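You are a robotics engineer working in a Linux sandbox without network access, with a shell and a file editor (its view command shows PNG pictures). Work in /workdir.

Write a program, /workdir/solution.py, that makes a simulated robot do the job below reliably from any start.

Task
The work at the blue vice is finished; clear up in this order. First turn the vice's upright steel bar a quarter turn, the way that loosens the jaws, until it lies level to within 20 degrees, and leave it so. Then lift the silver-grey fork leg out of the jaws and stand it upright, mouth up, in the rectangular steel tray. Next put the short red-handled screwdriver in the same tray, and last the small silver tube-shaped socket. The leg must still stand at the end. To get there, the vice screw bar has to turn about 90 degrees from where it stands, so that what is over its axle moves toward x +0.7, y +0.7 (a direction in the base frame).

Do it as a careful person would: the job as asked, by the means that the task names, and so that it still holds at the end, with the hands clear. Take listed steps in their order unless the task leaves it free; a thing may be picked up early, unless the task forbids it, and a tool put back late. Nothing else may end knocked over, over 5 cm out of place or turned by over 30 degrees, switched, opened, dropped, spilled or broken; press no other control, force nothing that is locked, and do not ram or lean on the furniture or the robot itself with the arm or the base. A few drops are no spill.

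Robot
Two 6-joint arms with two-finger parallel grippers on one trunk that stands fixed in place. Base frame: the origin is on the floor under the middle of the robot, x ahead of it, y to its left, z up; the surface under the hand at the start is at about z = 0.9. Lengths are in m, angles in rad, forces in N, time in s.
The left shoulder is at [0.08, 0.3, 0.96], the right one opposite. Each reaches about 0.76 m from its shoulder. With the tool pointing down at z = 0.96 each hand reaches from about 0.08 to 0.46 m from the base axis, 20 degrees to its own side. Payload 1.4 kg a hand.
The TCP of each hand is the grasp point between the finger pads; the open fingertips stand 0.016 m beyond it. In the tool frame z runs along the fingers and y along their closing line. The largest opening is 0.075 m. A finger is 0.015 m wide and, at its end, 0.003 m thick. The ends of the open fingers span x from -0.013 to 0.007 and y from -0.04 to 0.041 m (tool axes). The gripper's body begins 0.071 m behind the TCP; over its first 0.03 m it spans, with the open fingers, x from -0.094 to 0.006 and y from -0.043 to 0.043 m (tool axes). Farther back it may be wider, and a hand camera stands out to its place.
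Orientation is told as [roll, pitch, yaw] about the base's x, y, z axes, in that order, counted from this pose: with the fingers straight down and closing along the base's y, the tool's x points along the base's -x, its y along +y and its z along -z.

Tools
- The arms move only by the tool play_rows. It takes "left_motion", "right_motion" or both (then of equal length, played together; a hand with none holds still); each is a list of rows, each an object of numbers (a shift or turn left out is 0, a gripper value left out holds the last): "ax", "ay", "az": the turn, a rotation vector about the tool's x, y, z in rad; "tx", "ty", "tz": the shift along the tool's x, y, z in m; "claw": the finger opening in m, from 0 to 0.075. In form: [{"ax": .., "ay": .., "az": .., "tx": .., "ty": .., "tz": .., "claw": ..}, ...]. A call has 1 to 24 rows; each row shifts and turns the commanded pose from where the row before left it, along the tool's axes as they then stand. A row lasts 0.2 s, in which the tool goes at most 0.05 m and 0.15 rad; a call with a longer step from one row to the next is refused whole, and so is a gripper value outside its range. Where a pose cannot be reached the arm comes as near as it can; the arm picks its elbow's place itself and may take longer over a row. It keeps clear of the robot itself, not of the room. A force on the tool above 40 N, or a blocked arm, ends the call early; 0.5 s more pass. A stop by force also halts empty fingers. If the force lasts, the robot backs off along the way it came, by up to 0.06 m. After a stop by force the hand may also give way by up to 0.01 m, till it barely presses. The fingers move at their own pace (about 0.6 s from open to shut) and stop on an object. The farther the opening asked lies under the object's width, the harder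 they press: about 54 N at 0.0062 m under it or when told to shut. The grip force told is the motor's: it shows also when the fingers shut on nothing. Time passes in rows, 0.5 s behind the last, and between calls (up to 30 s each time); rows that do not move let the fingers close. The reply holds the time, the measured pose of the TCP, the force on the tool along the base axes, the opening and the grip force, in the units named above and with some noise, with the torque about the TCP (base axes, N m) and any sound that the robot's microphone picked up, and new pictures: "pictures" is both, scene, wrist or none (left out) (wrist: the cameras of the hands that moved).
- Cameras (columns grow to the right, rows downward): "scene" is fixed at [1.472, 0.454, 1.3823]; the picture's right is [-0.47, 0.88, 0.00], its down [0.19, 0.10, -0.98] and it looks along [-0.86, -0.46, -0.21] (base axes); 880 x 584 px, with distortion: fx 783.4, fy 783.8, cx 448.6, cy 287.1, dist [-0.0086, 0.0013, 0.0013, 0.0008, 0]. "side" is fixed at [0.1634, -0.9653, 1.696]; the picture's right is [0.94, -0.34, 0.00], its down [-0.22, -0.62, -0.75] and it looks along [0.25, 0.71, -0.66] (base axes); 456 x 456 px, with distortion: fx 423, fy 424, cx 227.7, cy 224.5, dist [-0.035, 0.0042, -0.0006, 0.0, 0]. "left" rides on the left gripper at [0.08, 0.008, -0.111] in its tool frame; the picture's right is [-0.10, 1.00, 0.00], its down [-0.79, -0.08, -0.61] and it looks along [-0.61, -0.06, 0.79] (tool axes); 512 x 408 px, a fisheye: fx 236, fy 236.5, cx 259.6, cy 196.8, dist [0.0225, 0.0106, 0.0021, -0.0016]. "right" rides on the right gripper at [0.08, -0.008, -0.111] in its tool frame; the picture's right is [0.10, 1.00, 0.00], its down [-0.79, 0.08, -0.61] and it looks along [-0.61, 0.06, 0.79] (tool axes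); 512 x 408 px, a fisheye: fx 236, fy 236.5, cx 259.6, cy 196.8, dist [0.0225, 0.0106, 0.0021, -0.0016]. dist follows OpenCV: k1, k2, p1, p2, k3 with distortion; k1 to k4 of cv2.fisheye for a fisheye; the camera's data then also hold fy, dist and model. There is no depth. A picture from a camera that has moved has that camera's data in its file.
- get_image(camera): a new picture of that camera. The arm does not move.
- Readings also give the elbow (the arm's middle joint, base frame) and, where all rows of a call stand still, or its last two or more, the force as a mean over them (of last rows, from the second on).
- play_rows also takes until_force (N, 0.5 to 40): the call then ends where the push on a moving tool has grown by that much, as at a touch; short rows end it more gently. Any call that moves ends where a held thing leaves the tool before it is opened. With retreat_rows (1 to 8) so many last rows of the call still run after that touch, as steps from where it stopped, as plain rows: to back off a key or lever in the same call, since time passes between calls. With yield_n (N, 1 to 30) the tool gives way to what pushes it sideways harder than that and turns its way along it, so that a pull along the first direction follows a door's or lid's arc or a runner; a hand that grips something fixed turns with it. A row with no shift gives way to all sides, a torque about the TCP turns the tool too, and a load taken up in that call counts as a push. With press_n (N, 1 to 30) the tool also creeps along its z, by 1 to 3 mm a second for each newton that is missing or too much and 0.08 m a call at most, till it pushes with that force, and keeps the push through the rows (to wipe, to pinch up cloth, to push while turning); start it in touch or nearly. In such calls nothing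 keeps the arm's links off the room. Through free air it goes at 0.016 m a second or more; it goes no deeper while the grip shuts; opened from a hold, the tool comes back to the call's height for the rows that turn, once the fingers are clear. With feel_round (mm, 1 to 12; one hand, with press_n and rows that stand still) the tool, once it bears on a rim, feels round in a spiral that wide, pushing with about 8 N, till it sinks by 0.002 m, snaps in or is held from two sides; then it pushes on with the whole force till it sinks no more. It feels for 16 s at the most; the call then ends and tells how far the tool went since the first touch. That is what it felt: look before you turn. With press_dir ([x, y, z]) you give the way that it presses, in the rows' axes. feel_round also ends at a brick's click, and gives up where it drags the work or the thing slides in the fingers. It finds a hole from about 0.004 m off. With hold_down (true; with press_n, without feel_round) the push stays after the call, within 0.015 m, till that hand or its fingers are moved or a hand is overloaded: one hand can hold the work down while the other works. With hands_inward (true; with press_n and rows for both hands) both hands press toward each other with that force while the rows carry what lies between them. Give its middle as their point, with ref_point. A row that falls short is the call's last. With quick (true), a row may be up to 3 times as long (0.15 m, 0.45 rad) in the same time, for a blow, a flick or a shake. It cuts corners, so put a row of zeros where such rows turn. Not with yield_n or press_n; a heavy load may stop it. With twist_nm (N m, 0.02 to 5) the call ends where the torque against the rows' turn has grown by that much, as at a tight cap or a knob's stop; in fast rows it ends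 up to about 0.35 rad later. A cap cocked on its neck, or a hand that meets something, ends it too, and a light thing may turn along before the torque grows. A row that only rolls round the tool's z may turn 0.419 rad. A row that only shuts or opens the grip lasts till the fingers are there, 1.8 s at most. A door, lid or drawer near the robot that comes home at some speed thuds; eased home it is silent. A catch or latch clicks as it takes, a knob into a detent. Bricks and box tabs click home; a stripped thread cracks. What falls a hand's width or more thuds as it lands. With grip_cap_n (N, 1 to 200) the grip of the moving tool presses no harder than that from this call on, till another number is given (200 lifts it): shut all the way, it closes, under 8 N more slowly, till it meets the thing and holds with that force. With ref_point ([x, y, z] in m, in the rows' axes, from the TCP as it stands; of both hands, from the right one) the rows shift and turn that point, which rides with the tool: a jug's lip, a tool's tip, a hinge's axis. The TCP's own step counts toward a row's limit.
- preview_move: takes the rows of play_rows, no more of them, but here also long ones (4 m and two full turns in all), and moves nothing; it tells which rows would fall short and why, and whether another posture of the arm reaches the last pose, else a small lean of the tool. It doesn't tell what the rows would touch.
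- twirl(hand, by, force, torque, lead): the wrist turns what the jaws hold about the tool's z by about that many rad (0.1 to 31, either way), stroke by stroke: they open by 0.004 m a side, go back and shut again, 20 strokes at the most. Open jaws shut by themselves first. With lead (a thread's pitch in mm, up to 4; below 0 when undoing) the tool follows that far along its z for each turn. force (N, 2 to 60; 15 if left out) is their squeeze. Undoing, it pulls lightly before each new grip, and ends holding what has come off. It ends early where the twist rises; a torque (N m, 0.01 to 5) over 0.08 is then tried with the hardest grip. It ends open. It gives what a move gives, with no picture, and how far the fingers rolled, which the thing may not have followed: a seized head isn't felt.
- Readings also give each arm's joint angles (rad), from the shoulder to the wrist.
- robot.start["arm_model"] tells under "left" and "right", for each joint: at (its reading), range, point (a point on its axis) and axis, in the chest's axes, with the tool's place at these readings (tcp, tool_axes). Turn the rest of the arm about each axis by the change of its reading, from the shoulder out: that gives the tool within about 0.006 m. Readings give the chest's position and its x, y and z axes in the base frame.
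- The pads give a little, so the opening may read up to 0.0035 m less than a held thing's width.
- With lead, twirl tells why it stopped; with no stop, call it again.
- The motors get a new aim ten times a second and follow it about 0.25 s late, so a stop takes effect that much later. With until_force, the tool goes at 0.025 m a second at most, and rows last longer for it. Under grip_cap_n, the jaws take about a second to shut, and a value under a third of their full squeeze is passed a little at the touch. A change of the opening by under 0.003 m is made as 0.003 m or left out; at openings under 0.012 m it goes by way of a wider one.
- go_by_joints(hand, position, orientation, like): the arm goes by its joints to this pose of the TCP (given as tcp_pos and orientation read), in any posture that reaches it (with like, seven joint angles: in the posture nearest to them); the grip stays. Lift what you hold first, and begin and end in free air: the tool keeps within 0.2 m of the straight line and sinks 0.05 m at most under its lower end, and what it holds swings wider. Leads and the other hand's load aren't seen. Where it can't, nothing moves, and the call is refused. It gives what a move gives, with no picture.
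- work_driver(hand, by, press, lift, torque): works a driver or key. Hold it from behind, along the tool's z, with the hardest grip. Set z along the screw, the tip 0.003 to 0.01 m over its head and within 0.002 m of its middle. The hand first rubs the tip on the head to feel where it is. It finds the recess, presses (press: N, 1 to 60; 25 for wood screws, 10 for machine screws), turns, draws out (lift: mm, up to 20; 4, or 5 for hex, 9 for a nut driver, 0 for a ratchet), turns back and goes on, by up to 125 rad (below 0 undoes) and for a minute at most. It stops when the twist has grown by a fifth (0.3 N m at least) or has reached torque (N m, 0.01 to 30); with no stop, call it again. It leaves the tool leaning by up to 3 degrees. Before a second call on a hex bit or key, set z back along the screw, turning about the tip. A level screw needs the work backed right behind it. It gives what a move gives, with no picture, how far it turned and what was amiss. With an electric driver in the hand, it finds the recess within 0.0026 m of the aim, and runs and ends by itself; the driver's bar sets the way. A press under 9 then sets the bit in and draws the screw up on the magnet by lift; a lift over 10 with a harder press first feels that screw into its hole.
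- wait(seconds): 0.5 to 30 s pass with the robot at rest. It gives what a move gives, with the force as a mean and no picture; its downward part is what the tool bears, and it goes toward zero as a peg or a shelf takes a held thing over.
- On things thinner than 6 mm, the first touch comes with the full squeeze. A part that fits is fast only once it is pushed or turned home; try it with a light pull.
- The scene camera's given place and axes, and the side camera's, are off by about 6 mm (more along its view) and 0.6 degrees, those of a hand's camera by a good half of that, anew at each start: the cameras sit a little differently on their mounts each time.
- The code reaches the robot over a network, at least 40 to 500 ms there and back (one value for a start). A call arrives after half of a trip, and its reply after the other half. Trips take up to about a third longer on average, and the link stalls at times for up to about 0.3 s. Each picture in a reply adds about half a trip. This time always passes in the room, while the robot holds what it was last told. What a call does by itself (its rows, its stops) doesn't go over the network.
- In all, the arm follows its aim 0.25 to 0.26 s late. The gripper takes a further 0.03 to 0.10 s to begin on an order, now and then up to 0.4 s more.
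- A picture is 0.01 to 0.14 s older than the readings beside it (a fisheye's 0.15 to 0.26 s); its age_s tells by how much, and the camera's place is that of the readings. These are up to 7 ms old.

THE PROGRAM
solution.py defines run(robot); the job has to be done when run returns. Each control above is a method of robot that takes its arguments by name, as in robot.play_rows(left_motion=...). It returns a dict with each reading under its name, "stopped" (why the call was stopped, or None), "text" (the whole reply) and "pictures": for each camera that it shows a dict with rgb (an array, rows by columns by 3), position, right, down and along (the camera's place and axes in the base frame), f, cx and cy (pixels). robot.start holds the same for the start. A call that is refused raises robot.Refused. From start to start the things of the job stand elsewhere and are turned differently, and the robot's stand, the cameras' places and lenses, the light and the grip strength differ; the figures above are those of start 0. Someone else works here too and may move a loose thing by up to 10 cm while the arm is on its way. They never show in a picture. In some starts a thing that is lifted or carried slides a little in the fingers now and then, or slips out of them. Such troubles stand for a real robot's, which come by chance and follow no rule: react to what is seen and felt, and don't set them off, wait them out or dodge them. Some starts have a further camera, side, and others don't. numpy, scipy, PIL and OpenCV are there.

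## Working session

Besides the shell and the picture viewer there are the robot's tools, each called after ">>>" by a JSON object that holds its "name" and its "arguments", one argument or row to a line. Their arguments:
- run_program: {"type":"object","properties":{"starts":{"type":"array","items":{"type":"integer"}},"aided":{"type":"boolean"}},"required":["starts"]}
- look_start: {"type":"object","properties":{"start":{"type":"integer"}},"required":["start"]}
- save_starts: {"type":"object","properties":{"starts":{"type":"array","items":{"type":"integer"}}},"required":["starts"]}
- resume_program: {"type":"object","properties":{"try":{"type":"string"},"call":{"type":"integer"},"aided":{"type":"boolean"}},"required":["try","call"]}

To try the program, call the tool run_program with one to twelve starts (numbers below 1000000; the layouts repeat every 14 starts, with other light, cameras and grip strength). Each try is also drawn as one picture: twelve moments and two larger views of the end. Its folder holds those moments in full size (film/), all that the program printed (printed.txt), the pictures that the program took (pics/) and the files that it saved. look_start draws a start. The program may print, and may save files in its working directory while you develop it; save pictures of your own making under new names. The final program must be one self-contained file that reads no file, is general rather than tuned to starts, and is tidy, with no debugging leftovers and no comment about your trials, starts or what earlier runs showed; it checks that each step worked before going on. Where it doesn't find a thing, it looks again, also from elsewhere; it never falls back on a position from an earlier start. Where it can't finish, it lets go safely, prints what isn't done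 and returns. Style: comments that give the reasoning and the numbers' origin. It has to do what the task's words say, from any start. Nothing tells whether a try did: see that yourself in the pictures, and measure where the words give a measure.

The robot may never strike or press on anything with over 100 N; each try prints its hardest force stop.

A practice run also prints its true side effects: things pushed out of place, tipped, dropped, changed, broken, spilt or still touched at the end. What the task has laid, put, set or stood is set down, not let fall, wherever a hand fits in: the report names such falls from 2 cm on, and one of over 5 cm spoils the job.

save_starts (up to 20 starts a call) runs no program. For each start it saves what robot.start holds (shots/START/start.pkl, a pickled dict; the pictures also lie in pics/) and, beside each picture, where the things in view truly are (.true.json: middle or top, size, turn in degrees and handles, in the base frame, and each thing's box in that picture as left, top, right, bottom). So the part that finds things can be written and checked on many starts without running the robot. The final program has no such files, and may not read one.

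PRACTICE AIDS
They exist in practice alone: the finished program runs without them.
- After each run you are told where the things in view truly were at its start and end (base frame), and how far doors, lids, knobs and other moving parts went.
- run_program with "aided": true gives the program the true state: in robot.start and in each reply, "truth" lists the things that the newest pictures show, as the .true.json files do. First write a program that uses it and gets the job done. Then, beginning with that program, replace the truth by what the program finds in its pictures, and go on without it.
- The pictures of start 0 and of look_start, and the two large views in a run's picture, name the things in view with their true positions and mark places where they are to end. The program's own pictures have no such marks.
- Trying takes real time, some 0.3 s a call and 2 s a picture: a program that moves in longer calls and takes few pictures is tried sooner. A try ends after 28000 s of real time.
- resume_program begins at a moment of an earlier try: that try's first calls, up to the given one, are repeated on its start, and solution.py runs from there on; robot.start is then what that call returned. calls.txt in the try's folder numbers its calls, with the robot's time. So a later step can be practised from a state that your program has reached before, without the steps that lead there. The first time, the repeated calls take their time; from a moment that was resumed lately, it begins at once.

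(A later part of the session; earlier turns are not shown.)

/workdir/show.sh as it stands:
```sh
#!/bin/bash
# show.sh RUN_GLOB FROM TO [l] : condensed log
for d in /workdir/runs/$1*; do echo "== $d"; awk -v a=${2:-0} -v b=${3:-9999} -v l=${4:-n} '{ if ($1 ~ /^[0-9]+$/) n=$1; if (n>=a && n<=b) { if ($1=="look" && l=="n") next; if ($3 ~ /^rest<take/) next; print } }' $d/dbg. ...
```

```bash
cd /workdir && cat src/i_small.py
```

```text
# ----------------------------------------------------------------------------- the small things

TILTS = np.arange(25, 51, 5) * DEG  # tilt gives reach; beyond 50 degrees the camera meets the bench
HEADINGS = np.arange(-90, 91, 7.5) * DEG  # counted from the way out from the arm's foot
WRIST_STRAIN = 0.1  # per square rad of that; it keeps the wrist straight where nothing else decides
BANKS = np.array([0, 15, 30]) * DEG  # at 30 degrees the pads still reach 5 mm past a thing's middle
# They travel 17 mm over the rim and no higher, so that a slip lets them fall less than 5 cm.
LIFT = RIM_HEIGHT + 0.017 - FLOOR_HEIGHT
SLIDES = np.array([far * level_way(heading) for far in np.arange(0, 0.13, 0.01) for heading in np.arange(12) * 30 * DEG])
RELEASE = 0.042  # the opening that lets them go
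# Balls that cover each of them: place along its x, and radius.
BODIES = {"screwdriver": [(-0.017, 0.012), (0, 0.012), (0.02, 0.011), (0.045, 0.003), (0.062, 0.003), (0.08, 0.003)],
          "socket": [(0, 0.014)]}
Way = collections.namedtuple("Way", "strain grip spot heading bank opening")
# A thing in the hand: rest is its pose on the ground when the hand's heading is zero.
Load = collections.namedtuple("Load", "name tilt rest")


def low_grip(spot, heading, tilt, bank=0.0):
    """The hand's pose round a small thing that rests on this spot, with the fingertips 2 mm over it.

    A bank swings the hand to its right, round the thing's middle, and so brings the wrist that way.
    """
    # The tips' lowest corner is at (7, 15, 16) mm in the tool's frame, some 4 mm ahead of the TCP.
    rise = (0.007 * np.sin(tilt) + 0.016 * np.cos(tilt)
            + (0.002 - LYING.p[2] + 0.015 * np.sin(abs(bank))) / np.cos(bank))
    swing = turn(bank * level_way(heading))
    return Pose(spot + LYING.p + rise * swing[:, 2] - 0.004 * level_way(heading), swing @ tool_axes(heading, tilt))


def facing(grip):
    """The level way along the pads."""
    return unit(np.cross(grip.R[:, 1], UP))


def lifted(grip):
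    """The pose in which a small thing is carried; drawn back a little, since reach ends with height."""
    return grip.shifted(LIFT * UP - 0.022 * facing(grip))


def load_of(bench, name, heading, tilt):
    """The closing fingers turn a lying thing into line, pointing toward the hand or away from it."""
    if stands(bench.where(name)):
        return Load(name, tilt, STANDING)
    toward = np.cos(bench.where(name).yaw - heading) < 0
    return Load(name, tilt, LYING.nudged(np.r_[0, 0, 0, np.pi * toward * UP]))


def body(load, grips):
    """Centres and radii of the balls that cover a thing in the shut fingers."""
    along, radii = np.transpose(BODIES[load.name])
    return grips.p[..., None, :] + (0.004 + load.rest.R[0, 0] * along[:, None]) * facing(grips), radii


def off_rim(bench, load, grips):
    """How far a gripped thing keeps outside the tray's overhanging rim as it is lifted."""
    (low, radii), (high, _) = body(load, grips), body(load, lifted(grips))
    return np.min([beyond_rim(bench.where("tray").inner(centres)) - radii for centres in (low, high)], axis=(0, -1))


def holds(arm):
    """Whether the shut fingers have a small thing between them; both are 18 to 32 mm thick."""
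    return 0.012 < arm.opening < 0.036


def moved(before, now):
    """Whether a thing lies so differently that the plan for it has to be made anew."""
    return norm(now.p - before.p) > 0.012 or abs(now.R[:, 0] @ before.R[:, 0]) < np.cos(12 * DEG)


def crowding(bench, load, grips, opening):
    """How near the hand and the thing in it come to other things, at each of several places."""
    hand = hand_balls(opening)
    centres = grips.p[:, None] + hand[:, :3] @ grips.R.T
    return (tightness(bench.gaps(centres, hand[:, 3], (load.name, "bench"))).sum(1) / 2
            + tightness(bench.gaps(*body(load, grips), (load.name, "bench", "tray")).min(1))
            # The fingertips belong on the bench, but the camera (the last ball) has to stay off it.
            + tightness(bench.gaps(centres[:, -1], hand[-1, 3], (load.name,))))


def strains(bench, arm, load, grips, opening):
    """How awkward a grip is at each of several places: it grows fast as reach or room run out."""
    spare = np.minimum(arm.spare_reach(grips.p, grips.R), arm.spare_reach(lifted(grips).p, grips.R))
    strain = np.where(spare > 0, tightness(spare), np.inf)
    strain[spare > 0] += crowding(bench, load, Pose(grips.p[spare > 0], grips.R), opening)
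    return strain


def easiest(arm, ways):
    """The way of least strain whose grip the joints allow with 7 degrees to spare, also lifted and backed off."""
    for way in sorted(ways, key=lambda way: way.strain):
        poses = way.grip, lifted(way.grip), way.grip.backed(0.11)
        if np.isfinite(way.strain) and all(arm.joints_for(pose, slack=7 * DEG) is not None for pose in poses):
            return way
    return None


def way_to_take(bench, arm, name, tilt, bank):
    thing, ways = bench.where(name), []
    spot = bench.sight.ground(thing.p).p
    for offset in HEADINGS:
        heading, inward = bearing(spot - arm.foot) + offset, -bank * np.sign(offset)
        load, grip = load_of(bench, name, heading, tilt), low_grip(spot, heading, tilt, inward)
        skew = bank if stands(thing) else abs(wrap(thing.yaw - heading, np.pi))
        if skew < 45 * DEG:  # else the fingers wouldn't turn it into line
            # Both things are 24 mm thick, a tilted finger is 25 mm long there, and 12 mm a side are spare.
            opening = min(0.024 / np.cos(skew) + 0.025 * np.tan(skew) + 0.024, OPEN)
            grip = grip.shifted((opening - 0.024) / 2 * np.sin(abs(inward)) * UP)  # the open lower finger's room
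            strain = (strains(bench, arm, load, Pose([grip.p], grip.R), opening)[0]
                      + tightness(0.06 * (48 * DEG - bank / 2 - skew)) + WRIST_STRAIN * offset ** 2
                      + tightness(off_rim(bench, load, grip) + 0.008))  # a little way under the rim is no touch
            ways.append(Way(strain, grip, spot, heading, inward, opening))
    return easiest(arm, ways)


def way_to_put(bench, arm, load):
    tray, ways = bench.where("tray"), []
    spots = tray.outer(floor_grid(0.015, 0.015))
    for offset in HEADINGS:
        heading = bearing(tray.p - arm.foot) + offset
        grips = low_grip(spots, heading, load.tilt)
        centres, radii = body(load, grips)
        # At the height of their middles the sloping wall stands 5 mm outside the floor's edge.
        room = ((TRAY_FLOOR + 0.005 - np.abs(tray.inner(centres)[..., :2])).min(-1) - radii).min(1)
        strain = strains(bench, arm, load, grips, RELEASE) + tightness(room) + WRIST_STRAIN * offset ** 2
        best = strain.argmin()
        ways.append(Way(strain[best], Pose(grips.p[best], grips.R), spots[best], heading, 0.0, RELEASE))
    return easiest(arm, ways)


def plan(bench, name):
    """The arm and tilt with which a thing is most easily both taken and laid down, and how to take it.

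    The hand is banked only if the thing is out of reach otherwise; that gains 3 to 7 cm.
    """
    for bank in BANKS:
        plans = []
        for arm, tilt in itertools.product(bench.arms, TILTS):
            way = way_to_take(bench, arm, name, tilt, bank)
            then = way and way_to_put(bench, arm, load_of(bench, name, way.heading, tilt))
            if then:
                plans.append((way.strain + then.strain, arm, tilt, way))
        if plans:
            return min(plans, key=lambda entry: entry[0])[1:]
    return None


def take(bench, arm, name, way):
    """Look twice, reach in and grip; False if the thing has gone elsewhere or was missed."""
    planned = bench.where(name)

    def grip(back):
        return way.grip.shifted(bench.sight.ground(bench.where(name).p).p - way.spot).backed(back)

    bench.travel(arm, grip(0.11))
    for back in (0.05, 0.02):  # at the nearer look the tips are still higher than the things
        bench.look()
        if not bench.shows(name) or moved(planned, bench.where(name)):
            bench.belief.place(name, planned, on_bench(0.005, 8 * DEG))  # the hand may hide its true place
            arm.move(arm.pose.backed(0.06), partly=True)
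            return False
        arm.move(grip(back), claw=OPEN if back > 0.02 else way.opening, partly=True)
        arm.settle(grip(back))
    arm.move(grip(-0.003), speed=CREEP, partly=True)  # friction stops it some 3 mm short
    arm.settle(grip(0), within=0.005)
    if way.bank:  # the lower finger rises as it closes; the hand sinks in step, 6 mm ahead for friction's sake
        closed = np.r_[0, np.arange(0, way.opening - 0.019, 0.004)]
        arm.play([arm.aim.shifted(-(0.006 + by / 2 * np.sin(abs(way.bank))) * UP) for by in closed],
                 claw=way.opening - closed)
    arm.grip(0.019 if way.bank else 0)  # a full squeeze would pop the thing out of a shallow grip
    if not holds(arm):
        let_go(arm, way.opening)
        return False
    return True


def slide(bench, arm, load, start, margin):
    """Slide the gripped thing the shortest way to where it is in reach and this far off the tray's rim."""
    halfway, ends = start.shifted(SLIDES / 2), start.shifted(SLIDES)
    inland = bench.where("vice").inner(lifted(ends).p)[:, 0]  # the first slide is the one of length zero
    free = ((off_rim(bench, load, ends) > margin) & (inland >= min(inland[0], 0.03))
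            & (off_rim(bench, load, halfway) > min(off_rim(bench, load, start), margin) - 0.003))
    near_edge = np.maximum(0.08 - inland, 0)  # should it slip, it is to land a hand's width from the edge
    strain = strains(bench, arm, load, ends, arm.opening) + crowding(bench, load, halfway, arm.opening)
    shift = SLIDES[np.where(free, norm(SLIDES) + 2 * near_edge + margin * strain, np.inf).argmin()]
    if shift.any():
        start = start.shifted(shift + FLOOR_HEIGHT * UP)
        arm.move(start, speed=CREEP, partly=True)
        arm.settle(start, within=0.006)
    return start


def lift(bench, arm, load):
    """Lift the gripped thing; if it doesn't come, it is caught under the tray's rim and has to slide farther."""
    height = lifted(arm.pose).p[2] + FLOOR_HEIGHT
    for margin in (0.008, 0.03):
        start = slide(bench, arm, load, arm.pose, margin)
        top = Pose([*lifted(start).p[:2], height], start.R)
        arm.move(top.shifted(0.007 * UP), partly=True)  # friction and sag keep it 7 to 16 mm low
        if not holds(arm):
            return
        if arm.pose.p[2] > height - 0.016:
            arm.settle(top, within=0.006)
            return
        arm.move(start)
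    raise GiveUp(f"the {load.name} is caught under something")


def carry(bench, arm, load, goal):
    """Carry the thing level to a pose: straight, or bowed toward the arm's foot to pass leg and vice."""
    half, routes = arm.pose.nudged(arm.pose.twist_to(goal) / 2), []
    for bow in (0.0, 0.04, 0.08):
        path = arm.line([half.shifted(bow * unit((arm.foot - half.p) * [1, 1, 0])), goal])
        if path:
            gap = min(bench.gaps(*balls, ("bench",) + LOOSE).min()
                      for q in path for balls in (arm.balls(q), body(load, arm.true_pose(q))))
            routes.append((min(gap, 0.015) - 0.05 * bow, path))
    arm.follow(max(routes, key=lambda route: route[0], default=(0, None))[1], SLOW)


def put(bench, arm, load):
    """Carry the held thing low over the bench and lay it in the tray, unless it slips on the way."""
    for _ in range(4):
        tray, way = bench.where("tray"), way_to_put(bench, arm, load)
        if way is None:
            raise GiveUp("the tray is out of reach")
        if holds(arm):
            carry(bench, arm, load, lifted(way.grip))
        if not holds(arm):
            return
        bench.look()
        bench.find("tray", [bench.other(arm)])
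        if not moved(tray, bench.where("tray")):
            spot = bench.where("tray").outer(tray.inner(way.spot))
            grip = low_grip(spot, way.heading, load.tilt)
            arm.move(lifted(grip), grip, speed=CREEP, partly=True)
            if arm.pose.p[2] > grip.p[2] + 0.004:  # only downward: sideways it would push the tray
                arm.settle(arm.pose.shifted((grip.p[2] - arm.pose.p[2]) * UP))
            return
    raise GiveUp("the tray doesn't stay in one place")


def let_go(arm, opening):
    """Open just enough and draw the fingers out along themselves."""
    arm.grip(opening)
    arm.move(arm.pose.backed(0.03), speed=CREEP, partly=True)
    arm.move(arm.pose.backed(0.08), partly=True)
    arm.grip(OPEN)


def fetch(bench, name, arm, tilt, way):
    """One attempt to take a thing to the tray; it ends with the hand empty and drawn back."""
    bench.watch(bench.other(arm), "tray")
    if take(bench, arm, name, way):
        load, taken = load_of(bench, name, way.heading, tilt), arm.pose
        try:
            if way.bank:  # such a grip is too shallow to lift with: it only draws the thing nearer
                slide(bench, arm, load, Pose(taken.p, tool_axes(way.heading, tilt)), 0.03)
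            else:
                lift(bench, arm, load)
                put(bench, arm, load)
        except GiveUp:  # it is set down where it lay
            arm.move(*[lifted(taken)] * int(arm.pose.p[2] > taken.p[2] + 0.02), taken, partly=True)
            raise
        finally:  # laid down or slipped, it is now expected under the hand
            under = bench.sight.ground(arm.pose.p + 0.004 * facing(arm.pose), bearing(facing(arm.pose)))
            bench.belief.place(name, under @ load.rest, on_bench(0.005, 8 * DEG))
            let_go(arm, RELEASE)
    bench.watch(arm, name)


def stow(bench, name):
    """Put a small thing in the tray; if it is moved, missed or lost, find it and begin again."""
    doubted = False
    for _ in range(10):
        for thing in ("tray", name):
            bench.find(thing, bench.arms)
        if bench.sight.in_tray(bench.where(name).p):
            return
        chosen = plan(bench, name)
        if chosen:
            fetch(bench, name, *chosen)
        elif doubted:
            raise GiveUp(f"no arm reaches both the {name} and the tray")
        else:  # perhaps something else was taken for it
            doubted = True
            for arm in bench.arms:
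                bench.travel(arm, bench.drawn_back(arm, -0.4))
            bench.lose(name)
        bench.look()
    raise GiveUp(f"the {name} doesn't get into the tray")
```

```bash
cd /workdir && wc -l src/*.py && cat build.sh && ./show.sh 022_start49 40 70
```

```text
  261 src/a_geometry.py
  175 src/b_vision.py
  155 src/c_arm.py
  262 src/d_sight.py
  140 src/e_motion.py
  120 src/f_job.py
   50 src/g_bar.py
  148 src/h_leg.py
  293 src/i_small.py
   37 src/j_run.py
 1641 total
#!/bin/bash
cd /workdir; cat src/[a-z]_*.py > core.py
if [ "$1" = final ]; then cp core.py solution.py; else cat core.py dbg.py > solution.py; fi
python -c "import ast;ast.parse(open('solution.py').read())"
== /workdir/runs/022_start49
 40 l travel<watch n15 true (235,219,1100) lag (-2,1,-1) [ 0.2  0.4 -0.3] w75.0 el1.80  
      TRUTH leg (710, 58, 1066, -17.0, 0)
      EST vice (480,270,900) y0 t0.0; leg (710,58,1066) y-18 t0.0; tray (624,41,916) y73 t0.2; scre (642,-219,912) y143 t0.0; sock (527,-402,916) up; bar 85
 44 l travel<watch n3 true (235,219,1101) lag (-2,2,-2) [ 0.1  0.3 -0. ] w75.0 el1.80  
 45 r travel<take n14 true (581,-209,999) lag (4,-3,-3) [ 0.2 -0.3 -0.9] w75.0 el1.20  
      EST vice (480,270,900) y0 t0.0; leg (710,58,1066) y-18 t0.1; tray (624,42,916) y73 t0.2; scre (642,-219,912) y143 t0.0; sock (526,-402,916) up; bar 85
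 49 r take<fetch n8 true (622,-223,956) lag (3,-1,-2) [ 0.1 -0.1  0.1] w75.0 el1.08  
 50 r settle<take n3 true (626,-224,955) lag (3,-1,-3) [ 0.1 -0.1  0.1] w75.0 el1.06  
      TRUTH screwdriver (730, -208, 911, 157.0, 22)
      EST vice (480,270,900) y0 t0.0; leg (710,58,1066) y-19 t0.1; tray (624,42,916) y73 t0.2; scre (642,-219,912) y143 t0.0; sock (527,-402,916) up; bar 85
      discover screwdriver ['scene', 'left', 'right'] True vice (480,270,900) y0 t0.0; leg (710,58,1066) y-19 t0.1; tray (624,42,916) y73 t0.2; scre (730,-209,912) y156 t0.0; sock (526,-402,916) up; bar 85
 54 r take<fetch n7 true (589,-211,994) lag (-3,0,5) [-0.1 -0.3 -0.5] w75.0 el1.16  
 55 r travel<watch n13 true (252,-279,1102) lag (-3,-0,-2) [0.1 0.4 0.3] w75.0 el1.79  
      EST vice (480,270,900) y-0 t0.1; leg (710,58,1066) y-19 t0.1; tray (624,41,916) y73 t0.2; scre (642,-219,912) y143 t0.0; sock (526,-402,916) up; bar 85
      discover screwdriver ['scene', 'left', 'right'] True vice (480,270,900) y-0 t0.1; leg (710,58,1066) y-19 t0.1; tray (624,41,916) y73 t0.2; scre (731,-209,912) y155 t0.0; sock (526,-402,916) up; bar 85
 59 l travel<stow n3 true (235,224,1100) lag (-0,2,-0) [0.1 0.2 0.3] w75.0 el1.81  
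 60 r travel<stow n7 true (235,-374,1102) lag (-0,-0,-2) [ 0.3  0.2 -0. ] w75.0 el1.80  
      EST vice (480,270,900) y-0 t0.1; leg (710,58,1066) y-19 t0.1; tray (624,42,916) y73 t0.2; sock (526,-402,916) up; bar 85
      discover screwdriver ['scene', 'left', 'right'] True vice (480,270,900) y-0 t0.1; leg (710,58,1066) y-19 t0.1; tray (624,42,916) y73 t0.2; scre (732,-208,912) y156 t0.0; sock (527,-402,916) up; bar 85
 64 l travel<_run_code n6 true (251,298,1100) lag (-1,2,-0) [-0.2  0.1  0.2] w75.0 el1.81  
 65 r travel<_run_code n6 true (250,-301,1101) lag (0,1,-2) [-0.2  0.2  0.4] w75.0 el1.80  
END cpu 51 vice (480,270,900) y-0 t0.1; leg (710,58,1066) y-19 t0.1; tray (624,42,916) y73 t0.2; scre (732,-208,912) y156 t0.0; sock (527,-402,916) up; bar 85
```

```bash
cd /workdir && cat src/a_geometry.py src/c_arm.py
```

```text
"""Clear up at the vice: loosen it, stand the fork leg in the tray, put in screwdriver and socket.

The hands truly lie up to 6 degrees and 2 cm from where they are read, so nothing is aimed by the
readings alone.  Simple solid models of the things are fitted to the edges in the pictures, and one
Kalman filter turns these fits into the places of the things and the errors of arms and cameras.
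Every step looks again just before it touches anything, and looks afterwards whether it worked.

Units are m, rad and N; only the solid models are written in mm.
"""
import collections
import contextlib
import itertools

import cv2
import numpy as np
from scipy.spatial import ConvexHull
from scipy.spatial.transform import Rotation

BENCH = 0.9  # height of the work surface, from the robot's data
DEG = np.pi / 180
UP = np.array([0.0, 0.0, 1.0])
TOOL_DOWN = np.diag([-1.0, 1.0, -1.0])  # the tool's axes at roll = pitch = yaw = 0


class GiveUp(Exception):
    """The job can't be finished; the text tells why."""


# ------------------------------------------------------------------------------------- geometry

def turn(vector):
    """Rotation matrix of a rotation vector."""
    return cv2.Rodrigues(np.asarray(vector, float))[0]


def turn_vector(matrix):
    return Rotation.from_matrix(matrix).as_rotvec()


def norm(v):
    return np.linalg.norm(v, axis=-1)


def unit(v):
    return v / norm(v)[..., None]


def bearing(v):
    """Direction of a vector about the vertical."""
    return np.arctan2(v[1], v[0])


def wrap(angle, period=2 * np.pi):
    return (angle + period / 2) % period - period / 2


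def tool_axes(heading, tilt, roll=0.0):
    """The fingers swung from straight down by tilt toward heading, then rolled about themselves."""
    return turn([0, 0, heading]) @ turn([0, -tilt, 0]) @ TOOL_DOWN @ turn([0, 0, roll])


class Pose:
    """A place p with axes R (in columns)."""

    def __init__(self, p=(0, 0, 0), R=np.eye(3)):
        self.p, self.R = np.array(p, float), R

    def __matmul__(self, other):
        return Pose(self.outer(other.p), self.R @ other.R)

    def inverse(self):
        return Pose(-self.p @ self.R, self.R.T)

    def outer(self, points):
        return np.asarray(points, float) @ self.R.T + self.p

    def inner(self, points):
        return (np.asarray(points, float) - self.p) @ self.R

    def shifted(self, shift):
        return Pose(self.p + shift, self.R)

    def backed(self, distance):
        """Moved back along its own z, as a hand is before it reaches in."""
        return self.shifted(-distance * self.R[:, 2])

    def nudged(self, twist):
        """Shifted by twist[:3] and turned about its own origin by twist[3:], in outer axes."""
        return Pose(self.p + twist[:3], turn(twist[3:]) @ self.R)

    def twist_to(self, other):
        return np.r_[other.p - self.p, turn_vector(other.R @ self.R.T)]

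    @property
    def yaw(self):
        return bearing(self.R[:, 0])

    @property
    def lean(self):
        return np.arccos(min(self.R[2, 2], 1.0))


def lever(offset):
    """Matrix that carries a twist over to a point at this offset."""
    carried = np.eye(6)
    carried[:3, 3:] = np.cross(offset, np.eye(3))
    return carried


# --------------------------------------------------------------------------------- solid models

class Shape:
    """A solid made of convex parts, each a colour name with its corner points in mm."""

    def __init__(self, parts):
        self.colours = np.array([colour for colour, _ in parts] + ["none"])
        corners = np.concatenate([points for _, points in parts]) / 1000
        self.middle, self.size = (corners.min(0) + corners.max(0)) / 2, norm(np.ptp(corners, axis=0))
        self.planes, edges = [], []
        for part, (_, points) in enumerate(parts):
            hull = ConvexHull(points / 1000)
            faces = hull.equations
            self.planes.append(np.unique(faces.round(6), axis=0))
            for face, neighbours in enumerate(hull.neighbors):
                for corner, other in enumerate(neighbours):
                    if other > face and faces[face, :3] @ faces[other, :3] < 0.9999:
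                        ends = hull.points[np.delete(hull.simplices[face], corner)]
                        edges.append(np.r_[part, ends.ravel(), faces[face], faces[other]])
        self.edges = np.array(edges)

    def distance(self, points):
        """A lower bound of each point's distance from the solid."""
        return np.min([(points @ e[:, :3].T + e[:, 3]).max(-1) for e in self.planes], axis=0)

    def cast(self, eye, rays):
        """For each part and ray, the multiple of the ray at which it enters the part."""
        depth = np.empty((len(self.planes), len(rays)))
        for part, e in enumerate(self.planes):
            slope = rays @ e[:, :3].T + 1e-12
            at = -(e[:, :3] @ eye + e[:, 3]) / slope
            enter = np.where(slope < 0, at, -np.inf).max(1)
            leave = np.where(slope > 0, at, np.inf).min(1)
            depth[part] = np.where((enter < leave) & (enter > 0), enter, np.inf)
        return depth

    def outline(self, eye, spacing):
        """Points on the visible outlines, spacing rad apart: place, normal, colour in and out."""
        edges = self.edges
        edges = edges[(edges[:, 7:11] @ np.r_[eye, 1]) * (edges[:, 11:] @ np.r_[eye, 1]) < 0]
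        lengths = norm(unit(edges[:, 1:4] - eye) - unit(edges[:, 4:7] - eye)) / spacing
        marks = np.r_[0, np.cumsum(lengths)]
        steps = np.arange(0.5, marks[-1])
        index = np.searchsorted(marks, steps) - 1
        edges, share = edges[index], (steps - marks[index]) / lengths[index]
        part, along = edges[:, 0].astype(int), edges[:, 4:7] - edges[:, 1:4]
        points = edges[:, 1:4] + along * share[:, None]
        normals = unit(np.cross(along, points - eye))
        normals *= np.sign((normals * (edges[:, 7:10] + edges[:, 11:14])).sum(1))[:, None]
        # An edge shows if a ray just inside it meets its own part first and one just outside it
        # meets another colour, no nearer (4 mm allow for parts that touch).
        reach = norm(points - eye)
        aside = normals * reach[:, None] * spacing / 6
        within, without = (self.cast(eye, points - eye + s * aside) for s in (-1, 1))
        behind = self.colours[np.where(np.isfinite(without.min(0)), without.argmin(0), -1)]
        shows = (np.isfinite(within.min(0)) & (within.argmin(0) == part)
                 & (behind != self.colours[part]) & (without.min(0) > 1 - 0.004 / reach))
        return points[shows], normals[shows], self.colours[part][shows], behind[shows]


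def box(xs, ys, zs):
    return np.array(list(itertools.product(xs, ys, zs)), float)


def prism(profile, half_width):
    """An (x, z) profile drawn out along y."""
    return np.array([[x, y, z] for x, z in profile for y in (-half_width, half_width)], float)


def slab(outline, bottom, top):
    return np.array([[x, y, z] for x, y in outline for z in (bottom, top)], float)


def lathe(profile, sides=20):
    """A (z, radius) profile spun about z."""
    angles = np.arange(sides) * 2 * np.pi / sides
    return np.array([[r * np.cos(a), r * np.sin(a), z] for z, r in profile for a in angles])


def lathe_x(profile, sides=14):
    return lathe(profile, sides)[:, [2, 0, 1]]


def padded(points, radius):
    """Corner points grown by a radius, which bevels the edges."""
    ways = np.array([way for way in itertools.product((-1, 0, 1), repeat=3) if np.abs(way).sum() in (1, 2)])
    return (points[:, None] + radius * unit(ways)).reshape(-1, 3)


def rounded(half_x, half_y, radius, steps=7):
    """Outline of a rectangle with round corners."""
    quarter = np.linspace(0, np.pi / 2, steps)
    return np.array([[sx * (half_x - radius + radius * np.cos(a)),
                      sy * (half_y - radius + radius * np.sin(a))]
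                     for sx in (-1, 1) for sy in (-1, 1) for a in quarter])


# All sizes are those of the things themselves, measured in calibrated pictures.
# Vice: the origin is on the bench under the clamped leg, x runs from the bar into the bench.
VICE = Shape([
    ("blue", slab(rounded(63.5, 83.8, 18.5, 4) + [76.8, 0], 0, 13)),
    ("blue", padded(box((36.5, 128.4), (-34, 34), (13, 63.7)), 7)),
    ("blue", padded(prism([(36.5, 63.7), (72, 63.7), (49.6, 118), (36.5, 118)], 34), 7)),
    ("blue", padded(prism([(-30, 33), (-70.7, 33), (-70.7, 64.6), (-48.5, 121), (-30, 121)], 33), 4)),
    ("blue", box((26.7, 44), (-70.6, 70.6), (98, 123.7))),
    ("blue", box((-44, -26.7), (-70.6, 70.6), (98, 123.7))),
    ("steel", box((19, 26.7), (-71, 71), (101, 123.8))),
    ("steel", box((-26.7, -19), (-71, 71), (101, 123.8))),
    ("steel", box((-30, 36), (-21.6, 21.6), (28, 62))),
    ("steel", lathe_x([(-104, 14.5), (-71, 14.5)]) + [0, 0, 46])])
JAW_TOP = 0.124
SLIDE_TOP = 0.062  # the clamped leg stands on the vice's slide
AXLE = np.array([-0.093, 0.0, 0.046])  # middle of the bar, in the vice's frame

BAR = Shape([("steel", lathe([(s * 14, 4.7), (s * 73, 4.7)], 12)) for s in (-1, 1)]
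            + [("steel", lathe([(s * 71, 4.7), (s * 75, 6.2), (s * 83, 1)], 12)) for s in (-1, 1)])

# Leg: the origin is the grip point, on the round tube between the upper lug and the flare.
GRIP_HEIGHT = 0.255
LEG = Shape([("steel", part - [0, 0, 1000 * GRIP_HEIGHT]) for part in (
    slab(rounded(19.4, 19.4, 4.2, 2), 0, 181),
    lathe([(181, 19), (264, 19)], 24),
    lathe([(264, 19), (291, 24.5), (324, 24.5)], 24),
    lathe_x([(-7, 7.8), (7, 7.8)]) + [0, 30, 227.3],
    lathe_x([(-7, 5.8), (7, 5.8)]) + [0, -36, 92.5],
    lathe_x([(-7, 5.8), (7, 5.8)]) + [0, -36, 156],
    box((-4, 4), (0, 31), (221.4, 233.4)),
    box((-4, 4), (-33.6, 0), (92.5, 156.7)))])

# Tray: only the rim's outer edge is modelled; the origin is on the bench, x is the short way.
TRAY_RIM, TRAY_FLOOR = np.array([0.1025, 0.1405]), np.array([0.0765, 0.1145])  # half sizes
TRAY_CORNER, FLOOR_HEIGHT, RIM_HEIGHT = 0.035, 0.004, 0.033
TRAY = Shape([("grey", 1000 * slab(rounded(*TRAY_RIM, TRAY_CORNER), RIM_HEIGHT - 0.002, RIM_HEIGHT))])

# Screwdriver: the origin is in the middle of the handle, x runs to the tip.
DRIVER = Shape([("red", lathe_x([(-28, 6), (-25, 10.5), (-19, 12), (0, 12), (14, 9)])),
                ("red", lathe_x([(14, 9), (22, 10.5), (28, 8)])),
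                ("steel", lathe_x([(28, 2.5), (82, 2.5)], 8))])

# Socket: the origin is in its middle, x runs to its mouth.  Its side mirrors the bench, so the rim
# and the hole show best.
SOCKET = Shape([("steel", lathe_x([(-16, 11.5), (15, 11.5)], 20)),
                ("grey", lathe_x([(15, 11.5), (16, 11.5)], 20)),
                ("dark", lathe_x([(16, 8.5), (16.2, 8.5)], 20))])

# How the small things rest: the height of their middles, and their axes at a yaw of zero.
LYING, STANDING = Pose(0.012 * UP), Pose(0.016 * UP, turn([0, -90 * DEG, 0]))

# The wide open fingers in the tool's frame, as cross-sections at the tip and 24 and 51 mm from it.
FINGER_SECTIONS = [box((-5.5, 7), (37.5, 40.6), [16]), box((-18, 7), (37.5, 45.5), [-8]),
                   box((-39, 7), (37.5, 56.3), [-35])]
FINGERS = Shape([("dark", np.concatenate(FINGER_SECTIONS[i:i + 2]) * [1, s, 1]) for i in (0, 1) for s in (-1, 1)])


# ----------------------------------------------------------------------------------- kinematics

JOINTS = [0, 1, 3, 4, 5, 6]  # the third of the seven told joints is fixed


class Chain:
    """One arm's kinematics, from robot.start["arm_model"]."""

    def __init__(self, start, side):
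        model = start["arm_model"][side]
        chest = Pose(start["chest position"], Rotation.from_matrix(np.transpose(start["chest axes"])).as_matrix())
        self.zero = np.array(model["at"])[JOINTS]
        self.low, self.high = np.array(model["range"])[JOINTS].T
        self.points = chest.outer(np.array(model["point"])[JOINTS])
        self.axes = unit(np.array(model["axis"])[JOINTS] @ chest.R.T)
        self.tool = chest @ Pose(model["tcp"], Rotation.from_matrix(np.transpose(model["tool_axes"])).as_matrix())

    def forward(self, q):
        """The tool's pose, a point on each joint's axis, and the tool's twist per joint angle."""
        p, R = np.zeros(3), np.eye(3)
        points, axes = np.empty((6, 3)), np.empty((6, 3))
        for i in range(6):
            points[i], axes[i] = p + R @ self.points[i], R @ self.axes[i]
            R = R @ turn(self.axes[i] * (q[i] - self.zero[i]))
            p = points[i] - R @ self.points[i]
        tool = Pose(p, R) @ self.tool
        return tool, points, np.c_[np.cross(axes, tool.p - points), axes].T

    def solve(self, pose, q, offsets, margin):
        """Joint readings near q that give this pose, margin rad inside their ranges, or None."""
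        scale = np.array([1, 1, 1, 0.2, 0.2, 0.2])  # a rad weighs as much as the hand is long
        for _ in range(40):
            tool, _, slopes = self.forward(q + offsets)
            miss, slopes = tool.twist_to(pose) * scale, slopes * scale[:, None]
            if norm(miss) < 2e-4:
                return q
            step = np.linalg.solve(slopes.T @ slopes + 1e-4 * np.eye(6), slopes.T @ miss)
            q = np.clip(q + step * min(1, 0.4 / np.abs(step).max()), self.low + margin, self.high - margin)
        return None

    def balls(self, q, opening):
        """Centres and radii of balls that cover fingers, palm, wrist, camera and both links."""
        tool, points, _ = self.forward(q)
        hand = hand_balls(opening)
        links = np.r_[np.linspace(points[1], points[2], 6), np.linspace(points[2], points[3], 7)]
        return np.r_[tool.outer(hand[:, :3]), links], np.r_[hand[:, 3], np.full(len(links), 0.045)]


# (x, y, z, radius) in the tool's frame, from the gripper's data; a finger's y counts from its pad.
FINGER_BALLS = [(-0.001, 0.002, 0.009, 0.009), (-0.003, 0.003, -0.004, 0.011), (-0.007, 0.005, -0.020, 0.015),
                (-0.012, 0.012, -0.043, 0.022), (-0.040, 0.012, -0.048, 0.022), (-0.070, 0.012, -0.055, 0.020)]
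HAND_BALLS = ([(x, y, -0.080, 0.025) for x in (-0.016, -0.072) for y in (-0.028, 0, 0.028)]
              + [(-0.044, 0, -0.120, 0.034), (-0.044, 0, -0.166, 0.040), (-0.100, 0, -0.166, 0.040),
                 (-0.044, 0, -0.205, 0.042), (0.030, 0, -0.122, 0.010), (0.058, 0, -0.122, 0.010),
                 (0.090, 0, -0.122, 0.020)])


def hand_balls(opening):
    return np.array([(x, s * (opening / 2 + y), z, r) for s in (-1, 1) for x, y, z, r in FINGER_BALLS] + HAND_BALLS)


# --------------------------------------------------------------------------------------- belief

def spread(shift, angle):
    """Standard deviations of a twist; each of the two may be one number or three."""
    return np.r_[np.broadcast_to(shift, 3), np.broadcast_to(angle, 3)]


class Belief:
    """One Kalman filter over the errors of all frames: hands, cameras and things.

    A frame rides on a parent (or on the room) at a nominal pose, which its six errors correct.
    A hand's nominal pose comes from its joint readings, corrected by the joints' offsets.
    """

    # Wrist joints are read some 2 degrees off, the big ones under 1, and the arm's foot 7 mm.
    ARM_ERRORS = np.r_[np.array([0.8, 0.8, 0.8, 2.2, 2.2, 2.2]) * DEG, [0.008] * 3]
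    # What is left over changes with the posture.
    POSTURE_ERROR = spread(0.0025, 0.35 * DEG)
    # A fit's own bias: the solid models are simpler than the things.
    FIT_ERROR = spread(0.0006, 0.12 * DEG)

    def __init__(self):
        self.x, self.P = np.zeros(0), np.zeros((0, 0))
        self.slots, self.frames, self.arms = {}, {}, {}

    def __getitem__(self, name):
        return self.x[self.slots[name]]

    def snapshot(self):
        return self.x.copy(), self.P.copy(), dict(self.slots), dict(self.frames)

    def restore(self, snapshot):
        self.x, self.P, self.slots, self.frames = (part.copy() for part in snapshot)

    def forget(self, name, sigma):
        """Start these errors afresh at zero, unrelated to all others."""
        if name not in self.slots:
            self.slots[name] = slice(len(self.x), len(self.x) + len(sigma))
            self.x, self.P = np.pad(self.x, (0, len(sigma))), np.pad(self.P, (0, len(sigma)))
        self.fade(name, 0.0, sigma)

    def fade(self, name, kept, sigma):
        """Keep only a part of these errors; the rest is drawn anew."""
        slot = self.slots[name]
        self.x[slot] *= kept
        self.P[slot] *= kept
        self.P[:, slot] *= kept
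        self.loosen(name, sigma * np.sqrt(1 - kept ** 2))

    def loosen(self, name, sigma):
        self.P[self.slots[name], self.slots[name]] += np.diag(np.square(sigma))

    def add_arm(self, arm):
        self.arms[arm.side] = arm
        self.forget(arm.side + " arm", self.ARM_ERRORS)
        self.forget(arm.side, self.POSTURE_ERROR)

    def place(self, name, pose, sigma, parent=None):
        self.frames[name] = parent, pose
        self.forget(name, sigma)

    def pose(self, name):
        if name in self.arms:
            return self.arms[name].true_pose(self.arms[name].q)
        parent, nominal = self.frames[name]
        return self.pose(parent) @ nominal.nudged(self[name]) if parent else nominal.nudged(self[name])

    def slopes(self, name, point):
        """The twist of a frame about a point, per unit of each error."""
        slopes = np.zeros((6, len(self.x)))
        slopes[:, self.slots[name]] = np.eye(6)
        parent = None if name in self.arms else self.frames[name][0]
        if name in self.arms:
            arm = self.arms[name]
            slopes[:, self.slots[name + " arm"]] = np.c_[arm.chain.forward(arm.q)[2], np.eye(6, 3)]
        elif parent:
            slopes = np.kron(np.eye(2), self.pose(parent).R) @ slopes
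        slopes = lever(point - self.pose(name).p) @ slopes
        return slopes + self.slopes(parent, point) if parent else slopes

    def relative(self, name, camera):
        """Slopes and covariance of the twist of a frame as a camera sees it."""
        point = self.pose(name).p
        slopes = self.slopes(name, point) - self.slopes(camera, point)
        return slopes, slopes @ self.P @ slopes.T + np.diag(self.FIT_ERROR ** 2)

    def update(self, name, camera, fit):
        """Share a fit's twist out among all the errors that could have caused it."""
        slopes, prior = self.relative(name, camera)
        gain = self.P @ slopes.T @ np.linalg.inv(prior)
        self.x += gain @ fit.twist
        self.P -= gain @ (prior - fit.covariance) @ gain.T
```

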